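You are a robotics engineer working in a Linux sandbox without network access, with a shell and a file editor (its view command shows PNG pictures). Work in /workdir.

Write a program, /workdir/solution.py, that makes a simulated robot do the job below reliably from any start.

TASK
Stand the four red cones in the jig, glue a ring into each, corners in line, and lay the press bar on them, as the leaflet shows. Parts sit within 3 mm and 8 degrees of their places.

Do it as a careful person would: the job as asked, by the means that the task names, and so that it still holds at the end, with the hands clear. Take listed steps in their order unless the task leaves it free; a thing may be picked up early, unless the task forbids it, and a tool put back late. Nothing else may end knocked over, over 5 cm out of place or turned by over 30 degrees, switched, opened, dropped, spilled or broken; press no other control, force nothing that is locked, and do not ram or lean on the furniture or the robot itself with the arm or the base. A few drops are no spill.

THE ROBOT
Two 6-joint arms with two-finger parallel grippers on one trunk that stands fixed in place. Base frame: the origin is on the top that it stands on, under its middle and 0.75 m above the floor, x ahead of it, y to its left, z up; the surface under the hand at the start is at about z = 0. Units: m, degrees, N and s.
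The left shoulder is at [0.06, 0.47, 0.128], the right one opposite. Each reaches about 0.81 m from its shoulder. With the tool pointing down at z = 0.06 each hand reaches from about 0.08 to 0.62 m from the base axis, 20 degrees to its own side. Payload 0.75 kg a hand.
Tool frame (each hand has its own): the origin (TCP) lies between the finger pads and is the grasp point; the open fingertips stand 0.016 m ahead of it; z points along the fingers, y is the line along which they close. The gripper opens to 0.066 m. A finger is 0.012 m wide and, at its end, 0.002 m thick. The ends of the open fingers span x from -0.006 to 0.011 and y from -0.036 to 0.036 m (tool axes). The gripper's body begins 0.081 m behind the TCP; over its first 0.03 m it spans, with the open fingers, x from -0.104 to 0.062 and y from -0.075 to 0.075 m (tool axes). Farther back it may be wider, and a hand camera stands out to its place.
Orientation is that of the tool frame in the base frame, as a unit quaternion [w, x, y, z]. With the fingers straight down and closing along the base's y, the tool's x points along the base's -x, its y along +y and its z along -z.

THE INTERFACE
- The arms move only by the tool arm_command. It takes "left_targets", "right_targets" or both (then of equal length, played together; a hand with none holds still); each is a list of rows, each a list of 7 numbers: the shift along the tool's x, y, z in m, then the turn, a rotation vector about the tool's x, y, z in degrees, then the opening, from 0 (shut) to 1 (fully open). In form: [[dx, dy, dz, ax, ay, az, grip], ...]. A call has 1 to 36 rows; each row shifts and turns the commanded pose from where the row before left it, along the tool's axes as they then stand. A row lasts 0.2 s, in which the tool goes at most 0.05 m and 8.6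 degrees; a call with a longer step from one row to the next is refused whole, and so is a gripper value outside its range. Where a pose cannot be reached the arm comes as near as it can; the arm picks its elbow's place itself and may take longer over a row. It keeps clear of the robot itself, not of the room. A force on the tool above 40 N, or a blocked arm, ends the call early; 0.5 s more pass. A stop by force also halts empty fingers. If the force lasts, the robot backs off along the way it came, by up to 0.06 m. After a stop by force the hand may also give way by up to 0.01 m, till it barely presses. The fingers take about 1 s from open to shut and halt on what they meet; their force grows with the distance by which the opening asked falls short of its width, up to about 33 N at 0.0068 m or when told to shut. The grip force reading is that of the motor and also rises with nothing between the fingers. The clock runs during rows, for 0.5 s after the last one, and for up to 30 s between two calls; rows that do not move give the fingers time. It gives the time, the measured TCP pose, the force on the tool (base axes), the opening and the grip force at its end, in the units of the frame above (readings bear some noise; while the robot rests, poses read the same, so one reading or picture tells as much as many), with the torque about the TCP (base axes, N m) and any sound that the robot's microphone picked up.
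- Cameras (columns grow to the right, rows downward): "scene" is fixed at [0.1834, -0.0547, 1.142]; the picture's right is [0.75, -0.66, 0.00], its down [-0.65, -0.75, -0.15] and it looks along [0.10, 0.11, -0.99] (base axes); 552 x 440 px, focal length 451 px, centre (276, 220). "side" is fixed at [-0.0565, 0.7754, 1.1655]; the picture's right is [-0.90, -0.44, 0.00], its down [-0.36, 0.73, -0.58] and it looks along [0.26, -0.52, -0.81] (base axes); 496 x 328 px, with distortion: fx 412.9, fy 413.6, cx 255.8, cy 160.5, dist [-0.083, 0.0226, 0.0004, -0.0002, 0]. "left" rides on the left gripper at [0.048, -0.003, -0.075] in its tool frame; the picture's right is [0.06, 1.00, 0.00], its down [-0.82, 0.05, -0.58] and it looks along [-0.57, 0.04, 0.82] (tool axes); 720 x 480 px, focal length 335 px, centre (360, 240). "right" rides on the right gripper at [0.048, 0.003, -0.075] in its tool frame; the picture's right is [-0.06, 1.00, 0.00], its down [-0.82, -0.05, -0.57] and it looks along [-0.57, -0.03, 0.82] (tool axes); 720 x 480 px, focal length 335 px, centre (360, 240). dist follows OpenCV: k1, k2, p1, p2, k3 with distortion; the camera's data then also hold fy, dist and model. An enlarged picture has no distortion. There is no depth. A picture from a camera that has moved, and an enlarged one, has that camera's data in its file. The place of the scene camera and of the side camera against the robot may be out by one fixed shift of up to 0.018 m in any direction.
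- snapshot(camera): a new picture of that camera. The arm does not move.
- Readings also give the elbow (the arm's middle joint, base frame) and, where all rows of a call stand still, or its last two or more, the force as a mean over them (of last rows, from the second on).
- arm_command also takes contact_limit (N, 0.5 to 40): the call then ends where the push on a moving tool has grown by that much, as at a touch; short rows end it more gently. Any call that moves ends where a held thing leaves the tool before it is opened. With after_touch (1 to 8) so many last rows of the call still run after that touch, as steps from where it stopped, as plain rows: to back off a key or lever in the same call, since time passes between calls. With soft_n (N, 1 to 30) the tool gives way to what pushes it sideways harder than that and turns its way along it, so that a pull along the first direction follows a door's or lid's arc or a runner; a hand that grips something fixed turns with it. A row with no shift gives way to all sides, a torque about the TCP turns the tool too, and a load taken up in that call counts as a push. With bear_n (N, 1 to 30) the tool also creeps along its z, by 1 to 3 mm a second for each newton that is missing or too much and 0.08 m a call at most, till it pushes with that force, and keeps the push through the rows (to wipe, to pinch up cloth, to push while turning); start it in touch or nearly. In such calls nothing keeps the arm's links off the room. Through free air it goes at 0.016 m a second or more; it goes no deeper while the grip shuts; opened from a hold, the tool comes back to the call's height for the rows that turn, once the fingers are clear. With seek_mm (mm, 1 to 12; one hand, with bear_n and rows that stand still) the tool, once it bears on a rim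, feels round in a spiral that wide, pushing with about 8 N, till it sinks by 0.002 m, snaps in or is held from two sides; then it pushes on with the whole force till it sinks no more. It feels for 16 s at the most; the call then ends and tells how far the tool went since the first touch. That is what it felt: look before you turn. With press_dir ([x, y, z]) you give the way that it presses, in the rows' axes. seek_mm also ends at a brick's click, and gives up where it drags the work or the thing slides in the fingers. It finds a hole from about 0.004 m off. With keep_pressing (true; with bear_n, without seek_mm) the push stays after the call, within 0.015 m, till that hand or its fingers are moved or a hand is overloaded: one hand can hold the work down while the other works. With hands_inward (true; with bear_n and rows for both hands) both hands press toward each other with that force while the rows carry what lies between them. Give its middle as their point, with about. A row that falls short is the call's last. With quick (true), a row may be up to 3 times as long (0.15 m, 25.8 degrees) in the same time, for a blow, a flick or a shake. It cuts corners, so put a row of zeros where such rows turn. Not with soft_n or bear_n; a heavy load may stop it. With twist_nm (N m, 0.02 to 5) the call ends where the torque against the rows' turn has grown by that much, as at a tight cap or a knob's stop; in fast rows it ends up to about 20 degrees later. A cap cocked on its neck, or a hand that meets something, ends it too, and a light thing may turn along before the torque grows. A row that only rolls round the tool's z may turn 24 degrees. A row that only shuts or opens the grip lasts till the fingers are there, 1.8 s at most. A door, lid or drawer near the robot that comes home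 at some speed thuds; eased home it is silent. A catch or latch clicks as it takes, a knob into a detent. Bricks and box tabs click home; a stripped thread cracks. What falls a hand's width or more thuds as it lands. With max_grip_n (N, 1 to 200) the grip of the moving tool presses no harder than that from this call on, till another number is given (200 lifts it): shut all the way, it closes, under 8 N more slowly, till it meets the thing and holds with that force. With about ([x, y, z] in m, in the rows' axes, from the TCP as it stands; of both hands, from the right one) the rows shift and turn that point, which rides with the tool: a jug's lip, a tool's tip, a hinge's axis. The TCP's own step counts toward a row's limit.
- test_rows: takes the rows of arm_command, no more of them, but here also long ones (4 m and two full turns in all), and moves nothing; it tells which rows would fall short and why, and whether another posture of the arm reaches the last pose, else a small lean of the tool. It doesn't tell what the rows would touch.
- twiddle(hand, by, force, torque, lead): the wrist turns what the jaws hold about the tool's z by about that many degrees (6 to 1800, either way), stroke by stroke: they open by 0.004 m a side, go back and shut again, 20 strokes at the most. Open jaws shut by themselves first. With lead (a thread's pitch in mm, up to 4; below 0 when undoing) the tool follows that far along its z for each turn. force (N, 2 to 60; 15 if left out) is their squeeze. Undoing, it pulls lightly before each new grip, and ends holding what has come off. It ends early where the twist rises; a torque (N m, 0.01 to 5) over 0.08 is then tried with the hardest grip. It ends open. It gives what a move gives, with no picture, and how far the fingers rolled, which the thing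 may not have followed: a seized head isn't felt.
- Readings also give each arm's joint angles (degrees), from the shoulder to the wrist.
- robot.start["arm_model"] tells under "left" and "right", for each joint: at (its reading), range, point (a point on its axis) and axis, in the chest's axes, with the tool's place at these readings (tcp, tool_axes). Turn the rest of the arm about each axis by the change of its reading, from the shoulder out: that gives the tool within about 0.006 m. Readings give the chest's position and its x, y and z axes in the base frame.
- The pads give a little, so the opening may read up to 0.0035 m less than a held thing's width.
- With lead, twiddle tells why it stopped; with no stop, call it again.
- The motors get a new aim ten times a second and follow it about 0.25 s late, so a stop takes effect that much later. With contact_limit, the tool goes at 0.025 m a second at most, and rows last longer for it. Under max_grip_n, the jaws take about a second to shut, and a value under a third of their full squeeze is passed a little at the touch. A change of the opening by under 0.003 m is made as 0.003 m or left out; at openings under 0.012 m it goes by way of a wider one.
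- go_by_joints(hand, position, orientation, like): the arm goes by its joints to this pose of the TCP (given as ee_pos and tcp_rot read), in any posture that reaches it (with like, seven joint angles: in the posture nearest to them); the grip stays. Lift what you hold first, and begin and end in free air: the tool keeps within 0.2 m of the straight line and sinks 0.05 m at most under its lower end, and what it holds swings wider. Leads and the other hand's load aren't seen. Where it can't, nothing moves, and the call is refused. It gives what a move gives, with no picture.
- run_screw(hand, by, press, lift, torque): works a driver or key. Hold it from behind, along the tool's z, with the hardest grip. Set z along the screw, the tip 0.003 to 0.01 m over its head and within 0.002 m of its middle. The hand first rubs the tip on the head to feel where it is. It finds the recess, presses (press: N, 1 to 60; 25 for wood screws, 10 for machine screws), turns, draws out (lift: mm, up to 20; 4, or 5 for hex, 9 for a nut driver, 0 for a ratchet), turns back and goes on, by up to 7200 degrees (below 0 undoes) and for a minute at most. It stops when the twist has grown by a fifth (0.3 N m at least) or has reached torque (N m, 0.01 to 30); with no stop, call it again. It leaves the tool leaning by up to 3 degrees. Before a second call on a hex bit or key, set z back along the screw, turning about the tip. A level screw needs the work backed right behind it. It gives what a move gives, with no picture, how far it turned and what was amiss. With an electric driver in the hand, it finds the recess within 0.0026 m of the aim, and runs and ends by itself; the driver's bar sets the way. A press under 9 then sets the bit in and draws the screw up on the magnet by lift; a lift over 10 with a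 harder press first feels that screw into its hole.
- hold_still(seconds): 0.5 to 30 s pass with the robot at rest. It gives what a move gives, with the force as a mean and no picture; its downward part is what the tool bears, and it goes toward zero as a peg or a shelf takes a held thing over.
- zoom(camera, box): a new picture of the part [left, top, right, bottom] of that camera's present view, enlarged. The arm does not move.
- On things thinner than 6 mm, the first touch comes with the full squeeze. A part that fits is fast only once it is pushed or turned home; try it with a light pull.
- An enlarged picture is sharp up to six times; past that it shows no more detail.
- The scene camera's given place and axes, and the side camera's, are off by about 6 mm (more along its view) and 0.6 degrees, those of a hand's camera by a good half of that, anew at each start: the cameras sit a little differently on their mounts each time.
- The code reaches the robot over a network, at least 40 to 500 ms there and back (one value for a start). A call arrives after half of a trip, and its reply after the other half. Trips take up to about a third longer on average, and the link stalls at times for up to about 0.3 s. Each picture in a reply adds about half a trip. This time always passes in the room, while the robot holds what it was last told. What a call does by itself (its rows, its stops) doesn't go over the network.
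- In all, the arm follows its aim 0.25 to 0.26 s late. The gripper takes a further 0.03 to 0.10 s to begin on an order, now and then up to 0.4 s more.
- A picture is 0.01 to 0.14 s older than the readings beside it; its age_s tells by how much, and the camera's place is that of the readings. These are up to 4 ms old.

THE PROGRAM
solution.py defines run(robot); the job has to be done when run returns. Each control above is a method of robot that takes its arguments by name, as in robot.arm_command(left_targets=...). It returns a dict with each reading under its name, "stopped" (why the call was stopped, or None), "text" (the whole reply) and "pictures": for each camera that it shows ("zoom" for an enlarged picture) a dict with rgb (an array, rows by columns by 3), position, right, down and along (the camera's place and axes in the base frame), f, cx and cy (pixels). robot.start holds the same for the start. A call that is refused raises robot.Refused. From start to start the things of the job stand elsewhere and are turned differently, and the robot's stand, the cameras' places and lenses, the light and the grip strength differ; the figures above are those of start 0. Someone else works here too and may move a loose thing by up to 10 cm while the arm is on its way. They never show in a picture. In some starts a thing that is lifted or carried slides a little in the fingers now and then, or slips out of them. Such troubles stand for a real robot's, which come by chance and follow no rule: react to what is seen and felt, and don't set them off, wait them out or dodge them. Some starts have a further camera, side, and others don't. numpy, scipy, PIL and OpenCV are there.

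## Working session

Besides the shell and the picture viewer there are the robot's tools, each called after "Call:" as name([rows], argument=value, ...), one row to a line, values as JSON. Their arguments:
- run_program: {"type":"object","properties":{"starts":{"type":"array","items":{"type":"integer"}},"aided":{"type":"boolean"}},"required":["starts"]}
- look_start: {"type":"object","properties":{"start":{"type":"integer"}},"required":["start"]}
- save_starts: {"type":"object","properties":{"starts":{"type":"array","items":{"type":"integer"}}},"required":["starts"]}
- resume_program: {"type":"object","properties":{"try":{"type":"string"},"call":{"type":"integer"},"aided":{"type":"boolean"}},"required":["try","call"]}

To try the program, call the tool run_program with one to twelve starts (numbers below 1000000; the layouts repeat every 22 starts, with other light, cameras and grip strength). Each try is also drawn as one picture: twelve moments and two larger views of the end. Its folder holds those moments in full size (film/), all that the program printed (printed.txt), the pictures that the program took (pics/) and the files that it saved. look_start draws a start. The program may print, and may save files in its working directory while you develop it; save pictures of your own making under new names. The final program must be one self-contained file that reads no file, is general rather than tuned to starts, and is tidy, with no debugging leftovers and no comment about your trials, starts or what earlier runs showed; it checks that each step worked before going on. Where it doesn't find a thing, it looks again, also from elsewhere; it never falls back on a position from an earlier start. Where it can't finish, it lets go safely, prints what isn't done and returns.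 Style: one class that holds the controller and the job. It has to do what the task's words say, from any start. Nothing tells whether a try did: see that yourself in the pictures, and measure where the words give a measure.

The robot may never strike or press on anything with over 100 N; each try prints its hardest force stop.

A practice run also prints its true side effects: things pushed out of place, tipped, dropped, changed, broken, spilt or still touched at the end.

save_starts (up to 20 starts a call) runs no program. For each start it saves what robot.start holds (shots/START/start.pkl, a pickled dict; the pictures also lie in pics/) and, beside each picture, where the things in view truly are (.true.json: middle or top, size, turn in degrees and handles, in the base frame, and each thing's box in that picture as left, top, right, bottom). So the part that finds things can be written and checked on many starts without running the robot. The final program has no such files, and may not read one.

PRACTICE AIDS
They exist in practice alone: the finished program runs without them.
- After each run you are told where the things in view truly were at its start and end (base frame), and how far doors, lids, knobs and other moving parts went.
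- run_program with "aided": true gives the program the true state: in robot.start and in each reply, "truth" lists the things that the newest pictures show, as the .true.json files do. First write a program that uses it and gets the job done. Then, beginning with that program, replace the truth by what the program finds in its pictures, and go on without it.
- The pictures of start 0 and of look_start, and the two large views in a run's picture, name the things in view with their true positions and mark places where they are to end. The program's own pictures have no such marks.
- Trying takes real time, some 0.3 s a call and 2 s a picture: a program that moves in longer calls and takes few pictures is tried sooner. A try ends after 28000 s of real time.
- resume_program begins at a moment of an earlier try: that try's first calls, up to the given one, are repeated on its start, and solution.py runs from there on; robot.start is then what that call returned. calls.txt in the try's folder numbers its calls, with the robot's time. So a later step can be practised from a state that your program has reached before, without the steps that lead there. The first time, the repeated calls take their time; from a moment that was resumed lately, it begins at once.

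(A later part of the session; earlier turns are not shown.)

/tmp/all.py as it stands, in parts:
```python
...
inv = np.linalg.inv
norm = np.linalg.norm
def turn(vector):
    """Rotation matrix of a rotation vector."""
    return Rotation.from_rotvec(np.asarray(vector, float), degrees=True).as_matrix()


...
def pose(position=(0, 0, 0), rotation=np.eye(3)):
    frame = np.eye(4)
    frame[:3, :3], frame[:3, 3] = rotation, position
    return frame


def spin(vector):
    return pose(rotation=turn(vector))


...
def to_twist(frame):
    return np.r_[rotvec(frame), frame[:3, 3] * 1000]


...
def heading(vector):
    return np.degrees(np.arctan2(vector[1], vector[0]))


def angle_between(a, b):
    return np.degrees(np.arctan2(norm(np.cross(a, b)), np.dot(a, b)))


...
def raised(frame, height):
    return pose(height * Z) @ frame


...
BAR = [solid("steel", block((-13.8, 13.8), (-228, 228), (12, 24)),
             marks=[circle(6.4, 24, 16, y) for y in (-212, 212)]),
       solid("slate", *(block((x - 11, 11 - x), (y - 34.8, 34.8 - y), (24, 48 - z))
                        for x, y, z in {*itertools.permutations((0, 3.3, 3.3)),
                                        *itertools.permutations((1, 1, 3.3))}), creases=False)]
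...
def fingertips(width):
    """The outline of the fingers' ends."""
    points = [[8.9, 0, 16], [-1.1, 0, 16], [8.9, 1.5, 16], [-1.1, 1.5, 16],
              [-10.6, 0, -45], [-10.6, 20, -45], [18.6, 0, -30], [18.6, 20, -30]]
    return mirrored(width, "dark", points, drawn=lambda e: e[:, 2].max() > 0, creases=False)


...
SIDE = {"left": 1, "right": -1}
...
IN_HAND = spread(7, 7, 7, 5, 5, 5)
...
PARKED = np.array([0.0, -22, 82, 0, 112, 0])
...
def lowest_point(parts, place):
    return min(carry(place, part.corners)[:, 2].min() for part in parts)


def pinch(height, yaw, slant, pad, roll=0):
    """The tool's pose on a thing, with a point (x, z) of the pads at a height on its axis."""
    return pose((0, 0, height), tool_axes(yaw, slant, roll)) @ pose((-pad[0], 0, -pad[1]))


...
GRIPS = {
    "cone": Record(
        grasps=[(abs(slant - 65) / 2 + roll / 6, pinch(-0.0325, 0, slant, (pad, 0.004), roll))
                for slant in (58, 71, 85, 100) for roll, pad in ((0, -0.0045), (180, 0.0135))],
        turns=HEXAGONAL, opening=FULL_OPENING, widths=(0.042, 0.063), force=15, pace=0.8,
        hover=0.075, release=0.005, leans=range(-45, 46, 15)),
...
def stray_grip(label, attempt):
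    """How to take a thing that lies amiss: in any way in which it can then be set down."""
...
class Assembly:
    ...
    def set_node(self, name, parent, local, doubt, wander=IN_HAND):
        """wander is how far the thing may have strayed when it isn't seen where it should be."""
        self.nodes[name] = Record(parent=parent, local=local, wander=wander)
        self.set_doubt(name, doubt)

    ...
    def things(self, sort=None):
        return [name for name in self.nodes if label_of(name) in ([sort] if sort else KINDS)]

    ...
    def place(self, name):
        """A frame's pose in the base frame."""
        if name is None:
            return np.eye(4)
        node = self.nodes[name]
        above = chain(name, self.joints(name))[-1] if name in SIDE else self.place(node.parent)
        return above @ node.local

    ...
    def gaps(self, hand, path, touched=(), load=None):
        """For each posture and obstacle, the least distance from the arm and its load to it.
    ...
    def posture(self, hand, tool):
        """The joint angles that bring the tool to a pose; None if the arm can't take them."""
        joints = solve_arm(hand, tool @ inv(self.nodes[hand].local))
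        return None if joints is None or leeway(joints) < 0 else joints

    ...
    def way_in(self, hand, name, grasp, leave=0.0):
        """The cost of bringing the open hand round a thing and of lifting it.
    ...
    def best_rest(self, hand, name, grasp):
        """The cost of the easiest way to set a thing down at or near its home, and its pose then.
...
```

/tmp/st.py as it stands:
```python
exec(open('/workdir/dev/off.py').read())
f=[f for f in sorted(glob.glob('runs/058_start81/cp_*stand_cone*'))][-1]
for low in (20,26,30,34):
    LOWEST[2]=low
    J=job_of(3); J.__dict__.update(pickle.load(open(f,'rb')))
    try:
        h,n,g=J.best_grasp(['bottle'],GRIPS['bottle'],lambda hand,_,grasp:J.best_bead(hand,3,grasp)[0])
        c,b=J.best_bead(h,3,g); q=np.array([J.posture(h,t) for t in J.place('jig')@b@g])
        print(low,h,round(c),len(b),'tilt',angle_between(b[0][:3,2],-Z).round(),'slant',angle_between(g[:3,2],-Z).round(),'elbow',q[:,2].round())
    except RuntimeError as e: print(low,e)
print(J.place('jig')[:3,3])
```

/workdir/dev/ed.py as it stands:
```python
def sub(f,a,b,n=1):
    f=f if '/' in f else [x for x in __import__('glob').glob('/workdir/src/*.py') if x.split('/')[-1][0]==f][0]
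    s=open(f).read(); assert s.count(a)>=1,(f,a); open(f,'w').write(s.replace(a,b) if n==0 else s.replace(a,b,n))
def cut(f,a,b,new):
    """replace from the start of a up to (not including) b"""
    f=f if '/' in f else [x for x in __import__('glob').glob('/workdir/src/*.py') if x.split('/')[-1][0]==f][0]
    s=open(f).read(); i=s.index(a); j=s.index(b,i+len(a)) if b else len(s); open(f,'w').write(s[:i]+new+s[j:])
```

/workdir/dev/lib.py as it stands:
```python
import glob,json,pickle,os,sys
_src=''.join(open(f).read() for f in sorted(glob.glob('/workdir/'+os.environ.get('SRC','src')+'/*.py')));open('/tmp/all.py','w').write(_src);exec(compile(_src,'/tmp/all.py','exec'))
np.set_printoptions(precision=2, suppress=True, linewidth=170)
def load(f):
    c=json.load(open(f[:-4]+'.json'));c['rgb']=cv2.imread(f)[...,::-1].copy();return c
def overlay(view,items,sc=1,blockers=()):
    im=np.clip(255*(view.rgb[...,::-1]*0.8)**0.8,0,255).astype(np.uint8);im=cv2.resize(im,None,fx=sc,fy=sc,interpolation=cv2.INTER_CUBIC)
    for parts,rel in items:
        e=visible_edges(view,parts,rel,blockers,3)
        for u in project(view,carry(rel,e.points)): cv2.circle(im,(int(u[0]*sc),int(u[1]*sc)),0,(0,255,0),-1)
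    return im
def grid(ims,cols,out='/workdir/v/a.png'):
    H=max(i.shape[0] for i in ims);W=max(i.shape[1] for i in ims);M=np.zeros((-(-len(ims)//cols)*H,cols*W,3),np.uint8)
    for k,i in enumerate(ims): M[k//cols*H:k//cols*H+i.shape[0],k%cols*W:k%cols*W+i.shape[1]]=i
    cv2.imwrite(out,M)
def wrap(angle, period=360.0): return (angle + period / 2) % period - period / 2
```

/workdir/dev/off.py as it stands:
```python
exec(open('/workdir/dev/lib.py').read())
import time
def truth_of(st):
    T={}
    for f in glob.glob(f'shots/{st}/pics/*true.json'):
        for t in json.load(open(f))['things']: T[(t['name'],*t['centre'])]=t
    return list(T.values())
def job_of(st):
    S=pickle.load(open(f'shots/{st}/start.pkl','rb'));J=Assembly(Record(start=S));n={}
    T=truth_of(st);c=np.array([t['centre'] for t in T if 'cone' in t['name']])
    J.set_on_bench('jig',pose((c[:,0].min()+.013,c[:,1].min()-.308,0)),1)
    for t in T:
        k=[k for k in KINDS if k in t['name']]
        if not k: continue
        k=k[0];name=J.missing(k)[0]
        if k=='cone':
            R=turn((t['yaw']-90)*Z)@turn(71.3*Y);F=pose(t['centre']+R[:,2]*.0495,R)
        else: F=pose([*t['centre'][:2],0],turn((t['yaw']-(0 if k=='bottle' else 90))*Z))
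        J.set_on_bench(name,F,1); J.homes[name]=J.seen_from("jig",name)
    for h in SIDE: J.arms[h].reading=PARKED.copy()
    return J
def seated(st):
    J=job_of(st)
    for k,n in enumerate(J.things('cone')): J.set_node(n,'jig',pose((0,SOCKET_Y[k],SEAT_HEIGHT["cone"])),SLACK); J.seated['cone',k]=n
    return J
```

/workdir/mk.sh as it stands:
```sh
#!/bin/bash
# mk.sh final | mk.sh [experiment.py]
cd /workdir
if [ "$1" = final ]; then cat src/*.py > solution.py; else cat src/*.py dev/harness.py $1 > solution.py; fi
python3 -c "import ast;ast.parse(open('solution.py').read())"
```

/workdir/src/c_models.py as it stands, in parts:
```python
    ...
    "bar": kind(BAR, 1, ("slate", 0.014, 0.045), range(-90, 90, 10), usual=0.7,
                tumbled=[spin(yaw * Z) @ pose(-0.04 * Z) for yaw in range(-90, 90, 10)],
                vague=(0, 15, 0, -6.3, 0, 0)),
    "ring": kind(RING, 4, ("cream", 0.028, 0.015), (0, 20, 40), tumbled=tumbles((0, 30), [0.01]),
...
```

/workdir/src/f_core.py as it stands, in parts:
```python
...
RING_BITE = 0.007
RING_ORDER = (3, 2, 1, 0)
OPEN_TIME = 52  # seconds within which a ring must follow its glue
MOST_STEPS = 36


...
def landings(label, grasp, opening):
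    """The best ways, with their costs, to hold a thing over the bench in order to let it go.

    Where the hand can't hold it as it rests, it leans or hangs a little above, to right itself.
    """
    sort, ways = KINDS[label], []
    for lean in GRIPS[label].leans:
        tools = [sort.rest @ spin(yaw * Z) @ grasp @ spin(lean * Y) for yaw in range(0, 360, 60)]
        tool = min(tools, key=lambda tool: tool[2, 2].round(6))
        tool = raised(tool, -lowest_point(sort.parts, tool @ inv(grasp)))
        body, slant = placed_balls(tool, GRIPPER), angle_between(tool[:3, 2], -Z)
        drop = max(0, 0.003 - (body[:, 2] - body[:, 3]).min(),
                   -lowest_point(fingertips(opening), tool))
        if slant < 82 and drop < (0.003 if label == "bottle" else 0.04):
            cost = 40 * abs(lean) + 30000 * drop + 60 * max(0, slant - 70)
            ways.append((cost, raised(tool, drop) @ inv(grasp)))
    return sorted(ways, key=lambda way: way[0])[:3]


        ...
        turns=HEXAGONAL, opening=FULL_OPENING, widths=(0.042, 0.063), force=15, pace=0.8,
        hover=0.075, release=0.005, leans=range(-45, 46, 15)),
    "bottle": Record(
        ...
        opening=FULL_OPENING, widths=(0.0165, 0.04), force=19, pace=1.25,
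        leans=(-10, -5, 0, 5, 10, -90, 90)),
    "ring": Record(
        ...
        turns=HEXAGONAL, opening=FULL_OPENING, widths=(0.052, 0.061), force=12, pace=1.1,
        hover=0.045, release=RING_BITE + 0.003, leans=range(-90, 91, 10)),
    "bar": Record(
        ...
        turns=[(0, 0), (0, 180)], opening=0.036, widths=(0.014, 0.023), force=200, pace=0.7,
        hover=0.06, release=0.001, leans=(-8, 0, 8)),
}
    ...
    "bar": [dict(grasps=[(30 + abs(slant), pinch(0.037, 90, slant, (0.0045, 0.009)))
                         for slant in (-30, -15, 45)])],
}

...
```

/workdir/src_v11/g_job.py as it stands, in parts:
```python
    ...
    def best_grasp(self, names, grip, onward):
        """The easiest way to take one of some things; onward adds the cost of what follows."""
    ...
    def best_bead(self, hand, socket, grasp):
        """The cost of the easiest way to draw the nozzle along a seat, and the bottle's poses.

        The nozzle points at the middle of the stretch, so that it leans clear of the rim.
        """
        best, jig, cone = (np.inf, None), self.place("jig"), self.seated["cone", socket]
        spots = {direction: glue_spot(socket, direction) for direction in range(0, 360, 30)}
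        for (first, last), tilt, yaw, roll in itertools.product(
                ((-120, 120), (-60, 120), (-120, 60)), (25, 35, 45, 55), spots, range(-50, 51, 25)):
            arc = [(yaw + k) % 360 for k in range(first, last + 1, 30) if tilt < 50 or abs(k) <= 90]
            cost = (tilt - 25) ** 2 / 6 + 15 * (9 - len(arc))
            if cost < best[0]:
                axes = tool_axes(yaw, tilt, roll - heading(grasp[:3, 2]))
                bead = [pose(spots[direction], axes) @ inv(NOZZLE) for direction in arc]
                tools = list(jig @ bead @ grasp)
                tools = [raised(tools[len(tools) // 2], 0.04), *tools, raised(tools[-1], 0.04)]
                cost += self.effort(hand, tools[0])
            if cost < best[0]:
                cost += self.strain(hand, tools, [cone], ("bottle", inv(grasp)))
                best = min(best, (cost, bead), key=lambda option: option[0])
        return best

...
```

```bash
cd /workdir; cat >> /tmp/st.py <<'EOF'
print(q.round()); print((J.gaps(h,q,[J.seated['cone',3]],('bottle',inv(g))).min(0)*1e3).round())
print(J.things())
print(heading(b[0][:3,2]), heading((b[0]@g)[:3,2]))
EOF
sed -i 's/for low in (20,26,30,34)/for low in (26,)/' /tmp/st.py; OMP_NUM_THREADS=1 python3 /tmp/st.py; ./lg 057_start59 170 | grep -E "lay_bead|AT bottle|GLUE" | head -14
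```

```text
26 right 484 7 tilt 25.0 slant 68.0 elbow [72. 70. 73. 77. 82. 87. 90.]
[0.24 0.02 0.  ]
[[  82.   46.   72. -128.   49.  -25.]
 [  83.   47.   70. -126.   49.  -27.]
 [  85.   46.   73. -125.   51.  -27.]
 [  86.   44.   77. -125.   53.  -26.]
 [  86.   41.   82. -127.   55.  -23.]
 [  86.   39.   87. -128.   56.  -21.]
 [  84.   37.   90. -131.   56.  -19.]]
[ 60.  60.  60.  26.  47.  60.  60.  60.  12.   1.   9.  60.  60.  60.  60.  60.  60.   4. -44.]
['jig', 'cone 3', 'cone 4', 'bar', 'ring 1', 'ring 2', 'ring 3', 'ring 4', 'bottle', 'cone 1', 'cone 2']
180.0 45.480125752291535
[132 257s] AT bottle [138.54 -118.45 22.34] rot [-0.3 0.08 -71.86] miss 2.5 F [0.7, 0.7, -3.6]
[133 257s] == lay_bead ['right', 3]
[137 268s] AT bottle [-12.05 20.98 9.74] rot [25.93 -123.1 -12.93] miss 2.8 F [-1.4, -12.7, -1.3]
[138 270s] AT bottle [-12.87 24.41 7.57] rot [25.61 -123.1 -13.64] miss 1.6 F [-1.3, -13.6, -0.9]
[141 273s] AT bottle [-13.44 23.21 -0.14] rot [25.62 -122.54 -12.59] miss 9.6 F [1.3, 15.4, -1.4]
[142 274s] AT bottle [-11.79 22.66 7.4] rot [25.75 -122.76 -13.58] miss 2.2 F [0.6, 4.5, -2.7]
[143 275s] AT bottle [-14.37 22.78 10.9] rot [25.92 -122.93 -13.5] miss 2.7 F [-0.1, -7.4, -2.3]
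[144 276s] AT bottle [-12.55 24.58 18.76] rot [26.64 -123.04 -14.52] miss 11.2 F [-1.5, -13.0, -1.3]
[145 277s] AT bottle [-11.98 23.2 4.86] rot [25.66 -122.79 -13.63] miss 4.3 F [-0.1, 2.2, 1.6]
[148 281s] AT bottle [-15.95 23.07 10.87] rot [26.01 -123.06 -13.29] miss 4.0 F [-1.1, -12.6, -1.4]
[149 282s] AT bottle [-12.44 23.35 5.84] rot [25.63 -122.5 -13.04] miss 3.7 F [-0.3, -12.2, -0.9]
[150 283s] AT bottle [-12.6 23.44 0.18] rot [25.4 -122.48 -12.86] miss 9.4 F [-0.2, 0.6, -2.8]
[151 284s] AT bottle [-13.41 22.6 12.83] rot [26.34 -123.21 -13.65] miss 5.0 F [1.7, 13.8, -0.8]
[152 286s] AT bottle [-13.04 23.59 16.73] rot [26.04 -123.26 -14.37] miss 9.0 F [-0.9, -3.9, 0.3]
```

```bash
cd /workdir; ./lg 057_start59 170 | grep -E "lay_bead|AT bottle|GLUE" | sed -n 14,24p; grep -h GLUE runs/05[78]_start*/log.txt | awk '{print $(NF-2)}' | sort -n | tr '\n' ' '; cat > /tmp/st2.py <<'EOF'
exec(open('/workdir/dev/off.py').read())
for d in ('058_start81','057_start59','057_start67','057_start72','058_start79'):
    f=[f for f in sorted(glob.glob(f'runs/{d}/cp_*stand_cone*'))][-1]
    J=job_of(3); J.__dict__.update(pickle.load(open(f,'rb'))); t=time.process_time()
    h,n,g=J.best_grasp(['bottle'],GRIPS['bottle'],lambda hand,_,grasp:J.best_bead(hand,3,grasp)[0])
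    c,b=J.best_bead(h,3,g); q=np.array([J.posture(h,t) for t in J.place('jig')@b@g])
    print(d,h,round(c),len(b),'tilt',angle_between(b[0][:3,2],-Z).round(),'slant',angle_between(g[:3,2],-Z).round(),'elbow',q[:,2].round(),'gap',(J.gaps(h,q,[J.seated['cone',3]],('bottle',inv(g))).min(0)[:-1].min()*1e3).round(),f'{time.process_time()-t:.0f}s')
EOF
rm -rf src_t; cp -r src src_t; python3 - <<'EOF'
exec(open('/workdir/dev/ed.py').read())
f='/workdir/src_t/g_job.py'
sub(f,'((-120, 120), (-60, 120), (-120, 60)),','((-120, 120), (-60, 120), (-120, 60), (-30, 120), (-120, 30)),')
sub(f,'tools = [raised(tools[len(tools) // 2], 0.04), *tools, raised(tools[-1], 0.04)]','tools = [raised(tools[len(tools) // 2], 0.04), raised(tools[0], 0.013), *tools, raised(tools[-1], 0.04)]')
EOF
(OMP_NUM_THREADS=1 python3 /tmp/st2.py > /tmp/o1 &  sleep 2; SRC=src_t OMP_NUM_THREADS=1 python3 /tmp/st2.py > /tmp/o2; wait); echo; cat /tmp/o1 /tmp/o2
```

```text
[152 286s] AT bottle [-13.04 23.59 16.73] rot [26.04 -123.26 -14.37] miss 9.0 F [-0.9, -3.9, 0.3]
[155 289s] AT bottle [-15.06 23.2 3.23] rot [26.24 -122.46 -13.19] miss 6.2 F [0.0, 4.8, 1.1]
[156 290s] AT bottle [-13.89 23.1 9.34] rot [26.08 -122.75 -13.16] miss 1.2 F [-0.4, -10.6, -1.3]
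[159 294s] AT bottle [-13.17 21.3 -7.61] rot [25.32 -123.17 -13.15] miss 3.9 F [1.0, 15.1, -0.8]
[160 296s] AT bottle [-13.08 23.21 -1.45] rot [26.09 -122.88 -14.02] miss 3.3 F [-0.5, -2.3, -0.4]
[161 302s] AT bottle [-0.36 -31.72 -2.98] rot [25.98 -122.49 -14.06] miss 2.5 F [1.7, 11.6, -1.5]
[164 308s] GLUE 3 area 440 pic 164
[165 311s] AT bottle [144.16 -119.24 -7.31] rot [0.28 -0.01 -72.29] miss 3.1 F [0.8, -0.5, 4.9]
[199 384s] AT bottle [143.86 -120.5 23.44] rot [0.08 -0.25 -72.31] miss 1.7 F [1.6, 0.7, -3.0]
[200 384s] == lay_bead ['right', 2]
[204 398s] AT bottle [0.64 -30.7 3.12] rot [163.03 -46.94 35.92] miss 6.0 F [6.0, 7.3, -2.5]
237 246 259 299 307 315 323 323 326 333 333 353 355 357 381 381 383 386 391 398 420 434 439 440 441 443 446 449 450 457 471 471 472 475 476 479 480 482 482 488 489 493 495 495 497 498 499 503 503 507 508 509 513 515 516 517 518 521 522 523 530 539 543 544 544 547 548 551 551 552 560 572 590 592 607 611 611 613 616 620 628 635 640 653 660 662 685 686 689 691 697 698 699 701 703 708 718 742 745 774 
058_start81 right 463 6 tilt 55.0 slant 68.0 elbow [34. 42. 51. 59. 63. 65.] gap 6.0 18s
057_start59 right 463 6 tilt 55.0 slant 68.0 elbow [33. 41. 51. 59. 63. 65.] gap 6.0 18s
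057_start67 right 241 7 tilt 25.0 slant 68.0 elbow [84. 87. 91. 96. 98. 99. 97.] gap 11.0 14s
057_start72 right 253 7 tilt 25.0 slant 68.0 elbow [ 84.  87.  92.  96.  98. 100.  97.] gap 11.0 11s
058_start79 right 239 7 tilt 25.0 slant 68.0 elbow [83. 86. 91. 96. 98. 99. 96.] gap 11.0 14s
058_start81 right 401 5 tilt 55.0 slant 68.0 elbow [42. 51. 59. 63. 65.] gap 9.0 22s
057_start59 right 401 5 tilt 55.0 slant 68.0 elbow [41. 51. 59. 63. 65.] gap 9.0 24s
057_start67 right 234 6 tilt 35.0 slant 68.0 elbow [48. 53. 61. 68. 71. 73.] gap 9.0 23s
057_start72 right 245 6 tilt 35.0 slant 68.0 elbow [48. 54. 61. 68. 71. 73.] gap 10.0 19s
058_start79 right 228 6 tilt 35.0 slant 68.0 elbow [47. 53. 61. 67. 70. 72.] gap 9.0 21s
```

```bash
cd /workdir; python3 - <<'EOF'
exec(open('/workdir/dev/ed.py').read())
sub('g','''        for (first, last), tilt, yaw, roll in itertools.product(
                ((-120, 120), (-60, 120), (-120, 60)), (25, 35, 45, 55), spots, range(-50, 51, 25)):
''','''        for (skimpy, first, last), tilt, yaw, roll in itertools.product(
                ARCS, (25, 35, 45, 55), spots, range(-50, 51, 25)):
''')
sub('g','cost = (tilt - 25) ** 2 / 6 + 15 * (9 - len(arc))','cost = skimpy + (tilt - 25) ** 2 / 6 + 15 * (9 - len(arc))')
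sub('g','''                tools = [raised(tools[len(tools) // 2], 0.04), *tools, raised(tools[-1], 0.04)]
''','''                tools = [raised(tools[len(tools) // 2], 0.04), raised(tools[0], 0.013), *tools,
                         raised(tools[-1], 0.04)]
''')
sub('f','''RING_ORDER = (3, 2, 1, 0)
''','''RING_ORDER = (3, 2, 1, 0)
# The stretches of a seat that a bead of glue may cover: a cost and the directions of their ends.
ARCS = ((0, -120, 120), (0, -60, 120), (0, -120, 60), (40, -30, 120), (40, -120, 30))
''')
EOF
OMP_NUM_THREADS=1 python3 /tmp/st2.py; for f in $(grep -l "the bar slipped" runs/*/log.txt); do echo $f; grep -A400 "the bar slipped" $f | grep -E "FOUND bar|SEAT bar|TROUBLE" | head -5 | cut -c1-150; done
```

```text
058_start81 right 441 5 tilt 55.0 slant 68.0 elbow [42. 51. 59. 63. 65.] gap 9.0 28s
057_start59 right 441 5 tilt 55.0 slant 68.0 elbow [41. 51. 59. 63. 65.] gap 9.0 29s
057_start67 right 241 7 tilt 25.0 slant 68.0 elbow [84. 87. 91. 96. 98. 99. 97.] gap 11.0 23s
057_start72 right 253 7 tilt 25.0 slant 68.0 elbow [ 84.  87.  92.  96.  98. 100.  97.] gap 11.0 18s
058_start79 right 239 7 tilt 25.0 slant 68.0 elbow [83. 86. 91. 96. 98. 99. 96.] gap 11.0 21s
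runs/042_start0/log.txt
[219 347s] !! TROUBLE the bar slipped out of the fingers
runs/042_start1/log.txt
[204 327s] !! TROUBLE the bar slipped out of the fingers
runs/042_start10/log.txt
[120 178s] !! TROUBLE the bar slipped out of the fingers
runs/042_start13/log.txt
[221 333s] !! TROUBLE the bar slipped out of the fingers
runs/042_start2/log.txt
[206 325s] !! TROUBLE the bar slipped out of the fingers
runs/042_start3/log.txt
[223 325s] !! TROUBLE the bar slipped out of the fingers
runs/042_start4/log.txt
[116 219s] !! TROUBLE the bar slipped out of the fingers
runs/042_start5/log.txt
[222 398s] !! TROUBLE the bar slipped out of the fingers
runs/042_start6/log.txt
[204 324s] !! TROUBLE the bar slipped out of the fingers
runs/042_start7/log.txt
[229 346s] !! TROUBLE the bar slipped out of the fingers
runs/042_start8/log.txt
[111 183s] !! TROUBLE the bar slipped out of the fingers
runs/042_start9/log.txt
[116 164s] !! TROUBLE the bar slipped out of the fingers
runs/043_start2/log.txt
[423 778s] !! TROUBLE the bar slipped out of the fingers
[436 797s]  FOUND bar [397.74 -42.03  65.02] on jig [113.85 -12.26  64.64] tilt 119 head 18 rest False
[437 812s] !! TROUBLE neither hand has a way to take the bar
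[441 817s] !! TROUBLE neither hand has a way to take the bar
[444 820s] !! TROUBLE neither hand has a way to take the bar
runs/043_start5/log.txt
[404 880s] !! TROUBLE the bar slipped out of the fingers
[415 895s]  FOUND bar [382.58 -14.75  24.  ] on jig [101.53  13.12  23.72] tilt 0 head 153 rest True
runs/043_start6/log.txt
[730 1401s] !! TROUBLE the bar slipped out of the fingers
[757 1450s]  FOUND bar [378.34 -59.41  24.  ] on jig [91.83 18.13 23.2 ] tilt 0 head 171 rest True
runs/043_start7/log.txt
[426 781s] !! TROUBLE the bar slipped out of the fingers
[437 792s]  FOUND bar [344.21 -25.55  22.52] on jig [110.76   5.8   22.51] tilt 2 head -166 rest True
runs/043_start8/log.txt
[426 743s] !! TROUBLE the bar slipped out of the fingers
runs/044_start28/log.txt
[316 553s] !! TROUBLE the bar slipped out of the fingers
[325 566s]  FOUND bar [430.8  -55.67  24.02] on jig [143.81  19.66  23.98] tilt 0 head 52 rest True
[376 634s]  SEAT bar [0.6 0.1 0.3 0.4 0.3 0. ] True
runs/058_start74/log.txt
[472 1177s] !! TROUBLE the bar slipped out of the fingers
[482 1190s]  FOUND bar [403.58 -20.26  24.03] on jig [125.16  12.07  24.3 ] tilt 0 head -152 rest True
[532 1271s]  SEAT bar [-1.   0.7 -1.7 -0.3  0.3  2.9] True
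runs/059_start74/log.txt
[91 746s] !! TROUBLE the bar slipped out of the fingers
[109 813s]  FOUND bar [405.83 -19.45  17.22] on jig [127.33  13.03  17.36] tilt 7 head 178 rest False
[161 894s]  SEAT bar [-2.  -0.4 -0.1 -0.1 -1.4  0.1] True
```

```bash
cd /workdir; cp -r src src_v12; python3 - <<'EOF'
exec(open('/workdir/dev/ed.py').read())
sub('f','grasp @ spin(lean * Y) for yaw in range(0, 360, 60)]','grasp @ spin(lean) for yaw in range(0, 360, 60)]')
sub('f','cost = 40 * abs(lean) + 30000','cost = 40 * norm(lean) + 30000')
sub('f','leans=range(-45, 46, 15))','leans=np.outer(range(-45, 46, 15), Y))')
sub('f','leans=(-10, -5, 0, 5, 10, -90, 90))','leans=np.outer((-10, -5, 0, 5, 10, -90, 90), Y))')
sub('f','leans=range(-90, 91, 10))','leans=np.outer(range(-90, 91, 10), Y))')
sub('f','leans=(-8, 0, 8))','leans=(-8 * Y, 0 * Y, 8 * Y, -25 * X, 25 * X))')
sub('f','''                         for slant in (-30, -15, 45)])],
''','''                         for slant in (-30, -15, 45)]),
            dict(grasps=[(0, pinch(0.03, 0, 90, (0.004, 0.013), roll)) for roll in (-90, 90)],
                 opening=0.05, widths=(0.03, 0.04))],
''')
sub('c','''                tumbled=[spin(yaw * Z) @ pose(-0.04 * Z) for yaw in range(-90, 90, 10)],
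''','''                tumbled=[spin(yaw * Z) @ spin(roll * Y) @ pose(-0.04 * Z)
                         for yaw in range(-90, 90, 10) for roll in (0, 109, -109)],
''')
EOF
cat > /tmp/b.py <<'EOF'
exec(open('/workdir/dev/off.py').read())
for d in ('058_start74','058_start81','058_start76'):
  f=sorted(glob.glob(f'runs/{d}/cp_*glue_ring*'))[-1]
  for roll in (109,-109):
    J=job_of(3); J.__dict__.update(pickle.load(open(f,'rb')))
    for h in SIDE: J.arms[h].reading=PARKED.copy()
    P0=J.place('bar')@spin(roll*Y); P0=raised(P0,-lowest_point(BAR,P0)); J.set_node('bar',None,P0,IN_HAND)
    for att in (0,1):
        grip=stray_grip('bar',att)
        for a in J.arms.values(): a.opening=a.width=grip.opening
        try:
            h,n,g=J.best_grasp(['bar'],grip,lambda *w:J.best_rest(*w)[0]); c,p=J.best_rest(h,n,g)
            print(d,roll,att,h,round(c),J.posture(h,P0@g).round(),to_twist(inv(J.homes['bar'])@p).round(),J.posture(h,J.place('jig')@p@g).round(),'tips',round(lowest_point(fingertips(.05),P0@g)*1e3))
        except RuntimeError as e: print(d,roll,att,e)
EOF
OMP_NUM_THREADS=1 python3 /tmp/b.py; ls dev/x*.py; grep -l "bar" dev/x*.py
```

```text
058_start74 109 0 neither hand has a way to take the bar
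058_start74 109 1 neither hand has a way to take the bar
058_start74 -109 0 neither hand has a way to take the bar
058_start74 -109 1 neither hand has a way to take the bar
058_start81 109 0 neither hand has a way to take the bar
058_start81 109 1 neither hand has a way to take the bar
058_start81 -109 0 neither hand has a way to take the bar
058_start81 -109 1 neither hand has a way to take the bar
058_start76 109 0 neither hand has a way to take the bar
058_start76 109 1 neither hand has a way to take the bar
058_start76 -109 0 neither hand has a way to take the bar
058_start76 -109 1 neither hand has a way to take the bar
dev/x1.py
dev/x10.py
dev/x11.py
dev/x12.py
dev/x13.py
dev/x13_main.py
dev/x14.py
dev/x15.py
dev/x16.py
dev/x17.py
dev/x18.py
dev/x2.py
dev/x3.py
dev/x4.py
dev/x5.py
dev/x6.py
dev/x7.py
dev/x8.py
dev/x9.py
dev/x_play.py
dev/x12.py
dev/x13.py
dev/x13_main.py
dev/x8.py
```

```bash
cd /workdir; cat dev/x12.py dev/x13_main.py | head -70; cat > /tmp/b2.py <<'EOF'
exec(open('/workdir/dev/off.py').read())
for d in ('058_start74',):
  f=sorted(glob.glob(f'runs/{d}/cp_*glue_ring*'))[-1]
  for roll in (109,-109):
    J=job_of(3); J.__dict__.update(pickle.load(open(f,'rb')))
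    for h in SIDE: J.arms[h].reading=PARKED.copy()
    P0=J.place('bar')@spin(roll*Y); P0=raised(P0,-lowest_point(BAR,P0)); J.set_node('bar',None,P0,IN_HAND)
    grip=stray_grip('bar',1); print(P0, [c for c,g in grip.grasps])
    for a in J.arms.values(): a.opening=a.width=grip.opening
    for h in SIDE:
      for c,g in grip.grasps:
        for yaw in (0,180):
            G=spin(yaw*Z)@g; T=P0@G; q=J.posture(h,T)
            if T[2,2]<-.2: print(h,yaw,T[:3,2],round(lowest_point(fingertips(.05),T)*1e3,1),None if q is None else (q.round(),(J.gaps(h,q,('bar','bench'))[0]*1e3).round()),J.way_in(h,'bar',G),J.best_rest(h,'bar',G)[0])
EOF
OMP_NUM_THREADS=1 python3 /tmp/b2.py
```

```text
# ---- test drops: the harness opens the fingers somewhere along a carry
RNG = np.random.default_rng(int(time.time() * 1000) % 100000 + os.getpid())
Dev.armed = None      # share of the next loaded swing at which the fingers open
_swing = Dev.swing
def swing(s, hand, goal):
    a = s.arms[hand]
    if a.load and s.wants_drop(a.load):
        out = s.line(hand, *a.way_out); way = s.route(hand, out[-1], goal)
        path = np.vstack([out, way]); n = len(paced(hand, path, GRIPS[label_of(a.load)].pace))
        s.armed = max(1, int(RNG.uniform(.08, 1) * n))
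    _swing(s, hand, goal)
Dev.swing = swing
_send = Dev.send
def send(s, hand, rows, **kw):
    a = s.arms[hand]
    if s.armed is not None and a.load:
        if s.armed >= len(rows) and len(rows) == 36: s.armed -= 36
        else:
            k = min(s.armed, len(rows) - 1); s.armed = None
            rows = [list(r) for r in rows[:k + 2]]
            for r in rows[k:]: r[6] = 1.0
            s.take_readings(s.robot.arm_command(**{hand + '_targets': rows})); s.restart_command(hand); a.grip = 1.0; a.opening = FULL_OPENING
            name = a.load; s.dropped = (name, s.place(name)); P(s.tag(), ' DROP', name, s.place(name)[:3, 3] * 1e3, 'tilt', round(angle_between(s.place(name)[:3, 2], Z)))
            s.slipped(hand) if hasattr(s, 'slipped') else None
            a.load, s.last_let_go = None, s.clock
            s.forget(name); raise RuntimeError(f"the {name} slipped out of the fingers")
    _send(s, hand, rows, **kw)
Dev.send = send
def main(job):
    job.wants_drop = lambda name: False
    job.take_readings(job.robot.hold_still(seconds=0.5)); job.prepare()
    n = [0]
    def sample(action, when=lambda name: True):
        job.dropped = None; job.wants_drop = when
        before = [t for t in job.robot.truth]
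        job.attempt(action); job.wants_drop = lambda name: False
        any(job.attempt(job.recover) for _ in range(2))
        if not job.dropped: return
        name, F = job.dropped; pics = {}
        r = job.robot.snapshot(camera='scene'); pics['scene'] = r['pictures']['scene']
        k = label_of(name); T = [t for t in job.robot.truth if k in t['name']]
        known = [carry(job.place(o), CEN[k]) for o in job.things(k)] + [c for kk, c in lost if kk == k]
        T = [t for t in T if all(norm(c - t['centre']) > .015 for c in known)]
        if not T: P('LANDED', name, 'not in view'); return
        t = min(T, key=lambda t: norm(np.array(t['centre']) - F[:3, 3])); c = np.array(t['centre']); lost.append((k, c))
        P('LANDED', n[0], name, 'from', (F[:3, 3] * 1e3).round(), 'at', (c * 1e3).round(), 'on jig', (carry(inv(job.place('jig')), c) * 1e3).round(), 'tilt', t['tilt'], 'yaw', t['yaw'])
        state = lambda: copy.deepcopy({k: v for k, v in job.__dict__.items() if k not in ('robot', 'wants_drop')})
        S = dict(name=name, truth=t, all=job.robot.truth, fell=F, scene=(state(), pics['scene']))
        span = .27 if k == 'bar' else .11
        job.zoom('scene', c + block((-span, span), (-span, span), [0])); S['zoom'] = job.robot.last['pictures']['zoom']
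        opts = [(job.strain(h, [L]) + (job.effort(h, L) if job.posture(h, L) is not None else 0), h, L) for h in SIDE for yaw in range(-90, 91, 30) for pitch in (-25, -10, 10)
                for L in [pose(c, tool_axes(yaw, pitch) ) @ pose(-CAMERA_MOUNT[h][:3, 3] - .27 * CAMERA_MOUNT[h][:3, 2] + [.0, 0, 0]) @ pose((0.04, 0, 0))]]
        cost, h, L = min(opts, key=lambda o: o[0])
        if cost < np.inf and job.attempt(lambda: job.travel(h, L)):
            v = job.snapshot(h); pic = job.robot.last['pictures'][h]; job.observe(v, 'jig'); S['hand'] = (h, state(), pic)
            job.attempt(lambda: job.park(h))
        pickle.dump(S, open(f'sample_{n[0]}.pkl', 'wb')); n[0] += 1
    lost = []
    if RNG.random() < .35:
        job.attempt(lambda: job.stand_cone(0))
        for k in (1, 2, 3): sample(lambda: job.stand_cone(k))
    else:
        for k in range(4):
            if not job.attempt(lambda: job.stand_cone(k)): return
        def ring(k):
            hand, seat = job.fetch('ring', k); job.hover(hand, seat, GRIPS['ring'].hover)
        def bottle():
            k = int(RNG.integers(4)); hand = job.pick("bottle", lambda hand, _, grasp: job.best_bead(hand, k, grasp)[0])
            job.hover(hand, job.best_bead(hand, k, inv(job.load_of(hand)[1]))[1][4], .03)
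        sample(bottle)
[[-0.32  0.16  0.93  0.41]
 [ 0.05  0.99 -0.15 -0.02]
 [-0.95 -0.   -0.33  0.03]
 [ 0.    0.    0.    1.  ]] [np.float64(1000.0), np.float64(1000.0)]
left 0 [-0.32  0.05 -0.95] 5.0 None inf 5061.339899598607
left 0 [-0.32  0.05 -0.95] 5.0 None inf 5596.326629688477
right 0 [-0.32  0.05 -0.95] 5.0 None inf 2995.3407491190433
right 0 [-0.32  0.05 -0.95] 5.0 None inf 5171.877060078837
[[-0.32  0.16 -0.93  0.41]
 [ 0.05  0.99  0.15 -0.02]
 [ 0.95 -0.   -0.33  0.03]
 [ 0.    0.    0.    1.  ]] [np.float64(1000.0), np.float64(1000.0)]
left 180 [ 0.32 -0.05 -0.95] 5.0 (array([-63.,  44.,  62.,  17.,  63.,  30.]), array([ 60.,  60.,  60.,  60.,  60.,  60.,  60.,  60.,   2.,  20., -23.,  -3.,  36.,  60.,  60., -10.,  37.,  -3.,  60., 368.])) inf 5649.095433259556
left 180 [ 0.32 -0.05 -0.95] 5.0 (array([ -62.,   43.,   65.,   17.,   62., -150.]), array([ 60.,  60.,  60.,  60.,  60.,  60.,  60.,  60.,   2.,  60., -29.,   6.,  -4.,  60.,   9., -15.,  60.,  14.,  60., 404.])) inf 5660.383294166156
right 180 [ 0.32 -0.05 -0.95] 5.0 None inf 2969.521172650843
right 180 [ 0.32 -0.05 -0.95] 5.0 (array([ 62.,  43.,  65., -20.,  67., -12.]), array([ 60.,  60.,  60.,  60.,  60.,  60.,  60.,  60.,   2.,  60., -30.,   7.,  -5.,  59.,   8., -14.,  60.,  16.,  60., 382.])) inf 2869.928163460869
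```

```bash
cd /workdir; python3 - <<'EOF'
exec(open('/workdir/dev/ed.py').read())
sub('f','''            dict(grasps=[(0, pinch(0.03, 0, 90, (0.004, 0.013), roll)) for roll in (-90, 90)],
''','''            dict(grasps=[(cost, pose(0.03 * Z, turn(roll * Y)) @ pinch(0, yaw, slant, (0.004, 0.013)))
                         for cost, roll in ((0, -90), (300, -100), (900, -109))
                         for yaw in (-90, 90) for slant in (-20, 0, 20)],
''')
EOF
cat > /tmp/b.py <<'EOF'
exec(open('/workdir/dev/off.py').read())
for d in ('058_start74','058_start81','058_start76'):
  f=sorted(glob.glob(f'runs/{d}/cp_*glue_ring*'))[-1]
  for roll in (109,-109):
   for dx in (0,-.03,-.25):
    J=job_of(3); J.__dict__.update(pickle.load(open(f,'rb')))
    for h in SIDE: J.arms[h].reading=PARKED.copy()
    P0=pose(dx*X)@J.place('bar')@spin(roll*Y); P0=raised(P0,-lowest_point(BAR,P0)); J.set_node('bar',None,P0,IN_HAND)
    for att in (1,):
        grip=stray_grip('bar',att); t=time.process_time()
        for a in J.arms.values(): a.opening=a.width=grip.opening
        try:
            h,n,g=J.best_grasp(['bar'],grip,lambda *w:J.best_rest(*w)[0]); c,p=J.best_rest(h,n,g)
            print(d,roll,dx,h,round(c),g[:3,2],J.posture(h,P0@g).round(),to_twist(inv(J.homes['bar'])@p).round(),J.posture(h,J.place('jig')@p@g).round(),'tips',round(lowest_point(fingertips(.05),P0@g)*1e3),round(time.process_time()-t),flush=True)
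        except RuntimeError as e: print(d,roll,dx,e,flush=True)
EOF
OMP_NUM_THREADS=1 timeout 560 python3 /tmp/b.py
```

```text
058_start74 109 0 right 1833 [ 0.94  0.34 -0.  ] [ 40.  49.  56.  29.  73. 134.] [-28.   9. 103. -42. -11.  33.] [ 36.  39.  86.  74.  68. -30.] tips 4 3
058_start74 109 -0.03 right 1817 [ 0.94  0.34 -0.  ] [ 42.  43.  66.  29.  68. 134.] [-28.   9. 103. -42. -11.  33.] [ 36.  39.  86.  74.  68. -30.] tips 4 5
058_start74 109 -0.25 neither hand has a way to take the bar
058_start74 -109 0 neither hand has a way to take the bar
058_start74 -109 -0.03 neither hand has a way to take the bar
058_start74 -109 -0.25 left 952 [-0.98 -0.    0.17] [-86.  33.  81.  10.  64.   9.] [ 23. -17. 103.  -3.  13.  24.] [ -41.   38.   99. -118.   48.   52.] tips 9 6
058_start81 109 0 left 2370 [ 0.94 -0.34 -0.  ] [ -42.   45.   63.  -28.   74. -126.] [ 14.  21. -30.  62.  81.  32.] [ -39.   20.  124. -157.   30.   75.] tips 4 8
058_start81 109 -0.03 left 2371 [ 0.94 -0.34 -0.  ] [ -45.   40.   72.  -29.   70. -125.] [ 14.  21. -30.  62.  81.  32.] [ -39.   20.  124. -157.   30.   75.] tips 4 9
058_start81 109 -0.25 neither hand has a way to take the bar
058_start81 -109 0 neither hand has a way to take the bar
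058_start81 -109 -0.03 neither hand has a way to take the bar
058_start81 -109 -0.25 neither hand has a way to take the bar
058_start76 109 0 right 1381 [ 0.94  0.34 -0.  ] [ 42.  52.  49.  28.  79. 131.] [-25.  12.  88. -13. -31.  33.] [ 34.  36.  93.  79.  63. -33.] tips 4 5
058_start76 109 -0.03 right 1361 [ 0.94  0.34 -0.  ] [ 44.  46.  61.  28.  73. 130.] [-25.  12.  88. -13. -31.  33.] [ 34.  36.  93.  79.  63. -33.] tips 4 5
058_start76 109 -0.25 right 1434 [ 0.98 -0.    0.17] [ 73.  30.  85.   9.  67. 160.] [-20.  20.  88.  18. -31.  24.] [ 34.  36. 104. 108.  57. -51.] tips 9 2
058_start76 -109 0 neither hand has a way to take the bar
058_start76 -109 -0.03 neither hand has a way to take the bar
058_start76 -109 -0.25 right 1266 [-0.94  0.34 -0.  ] [  92.   18.  111.  -34.   36. -155.] [ -9. -24.   0. -22. -40.  33.] [ 36.  64.  37.  56. 114. 155.] tips 4 3
```

```bash
cd /workdir; rm -rf src src_t; cp -r src_v12 src; ./mk.sh; awk 'length>100' src/*.py
```

```text
(no output)
```

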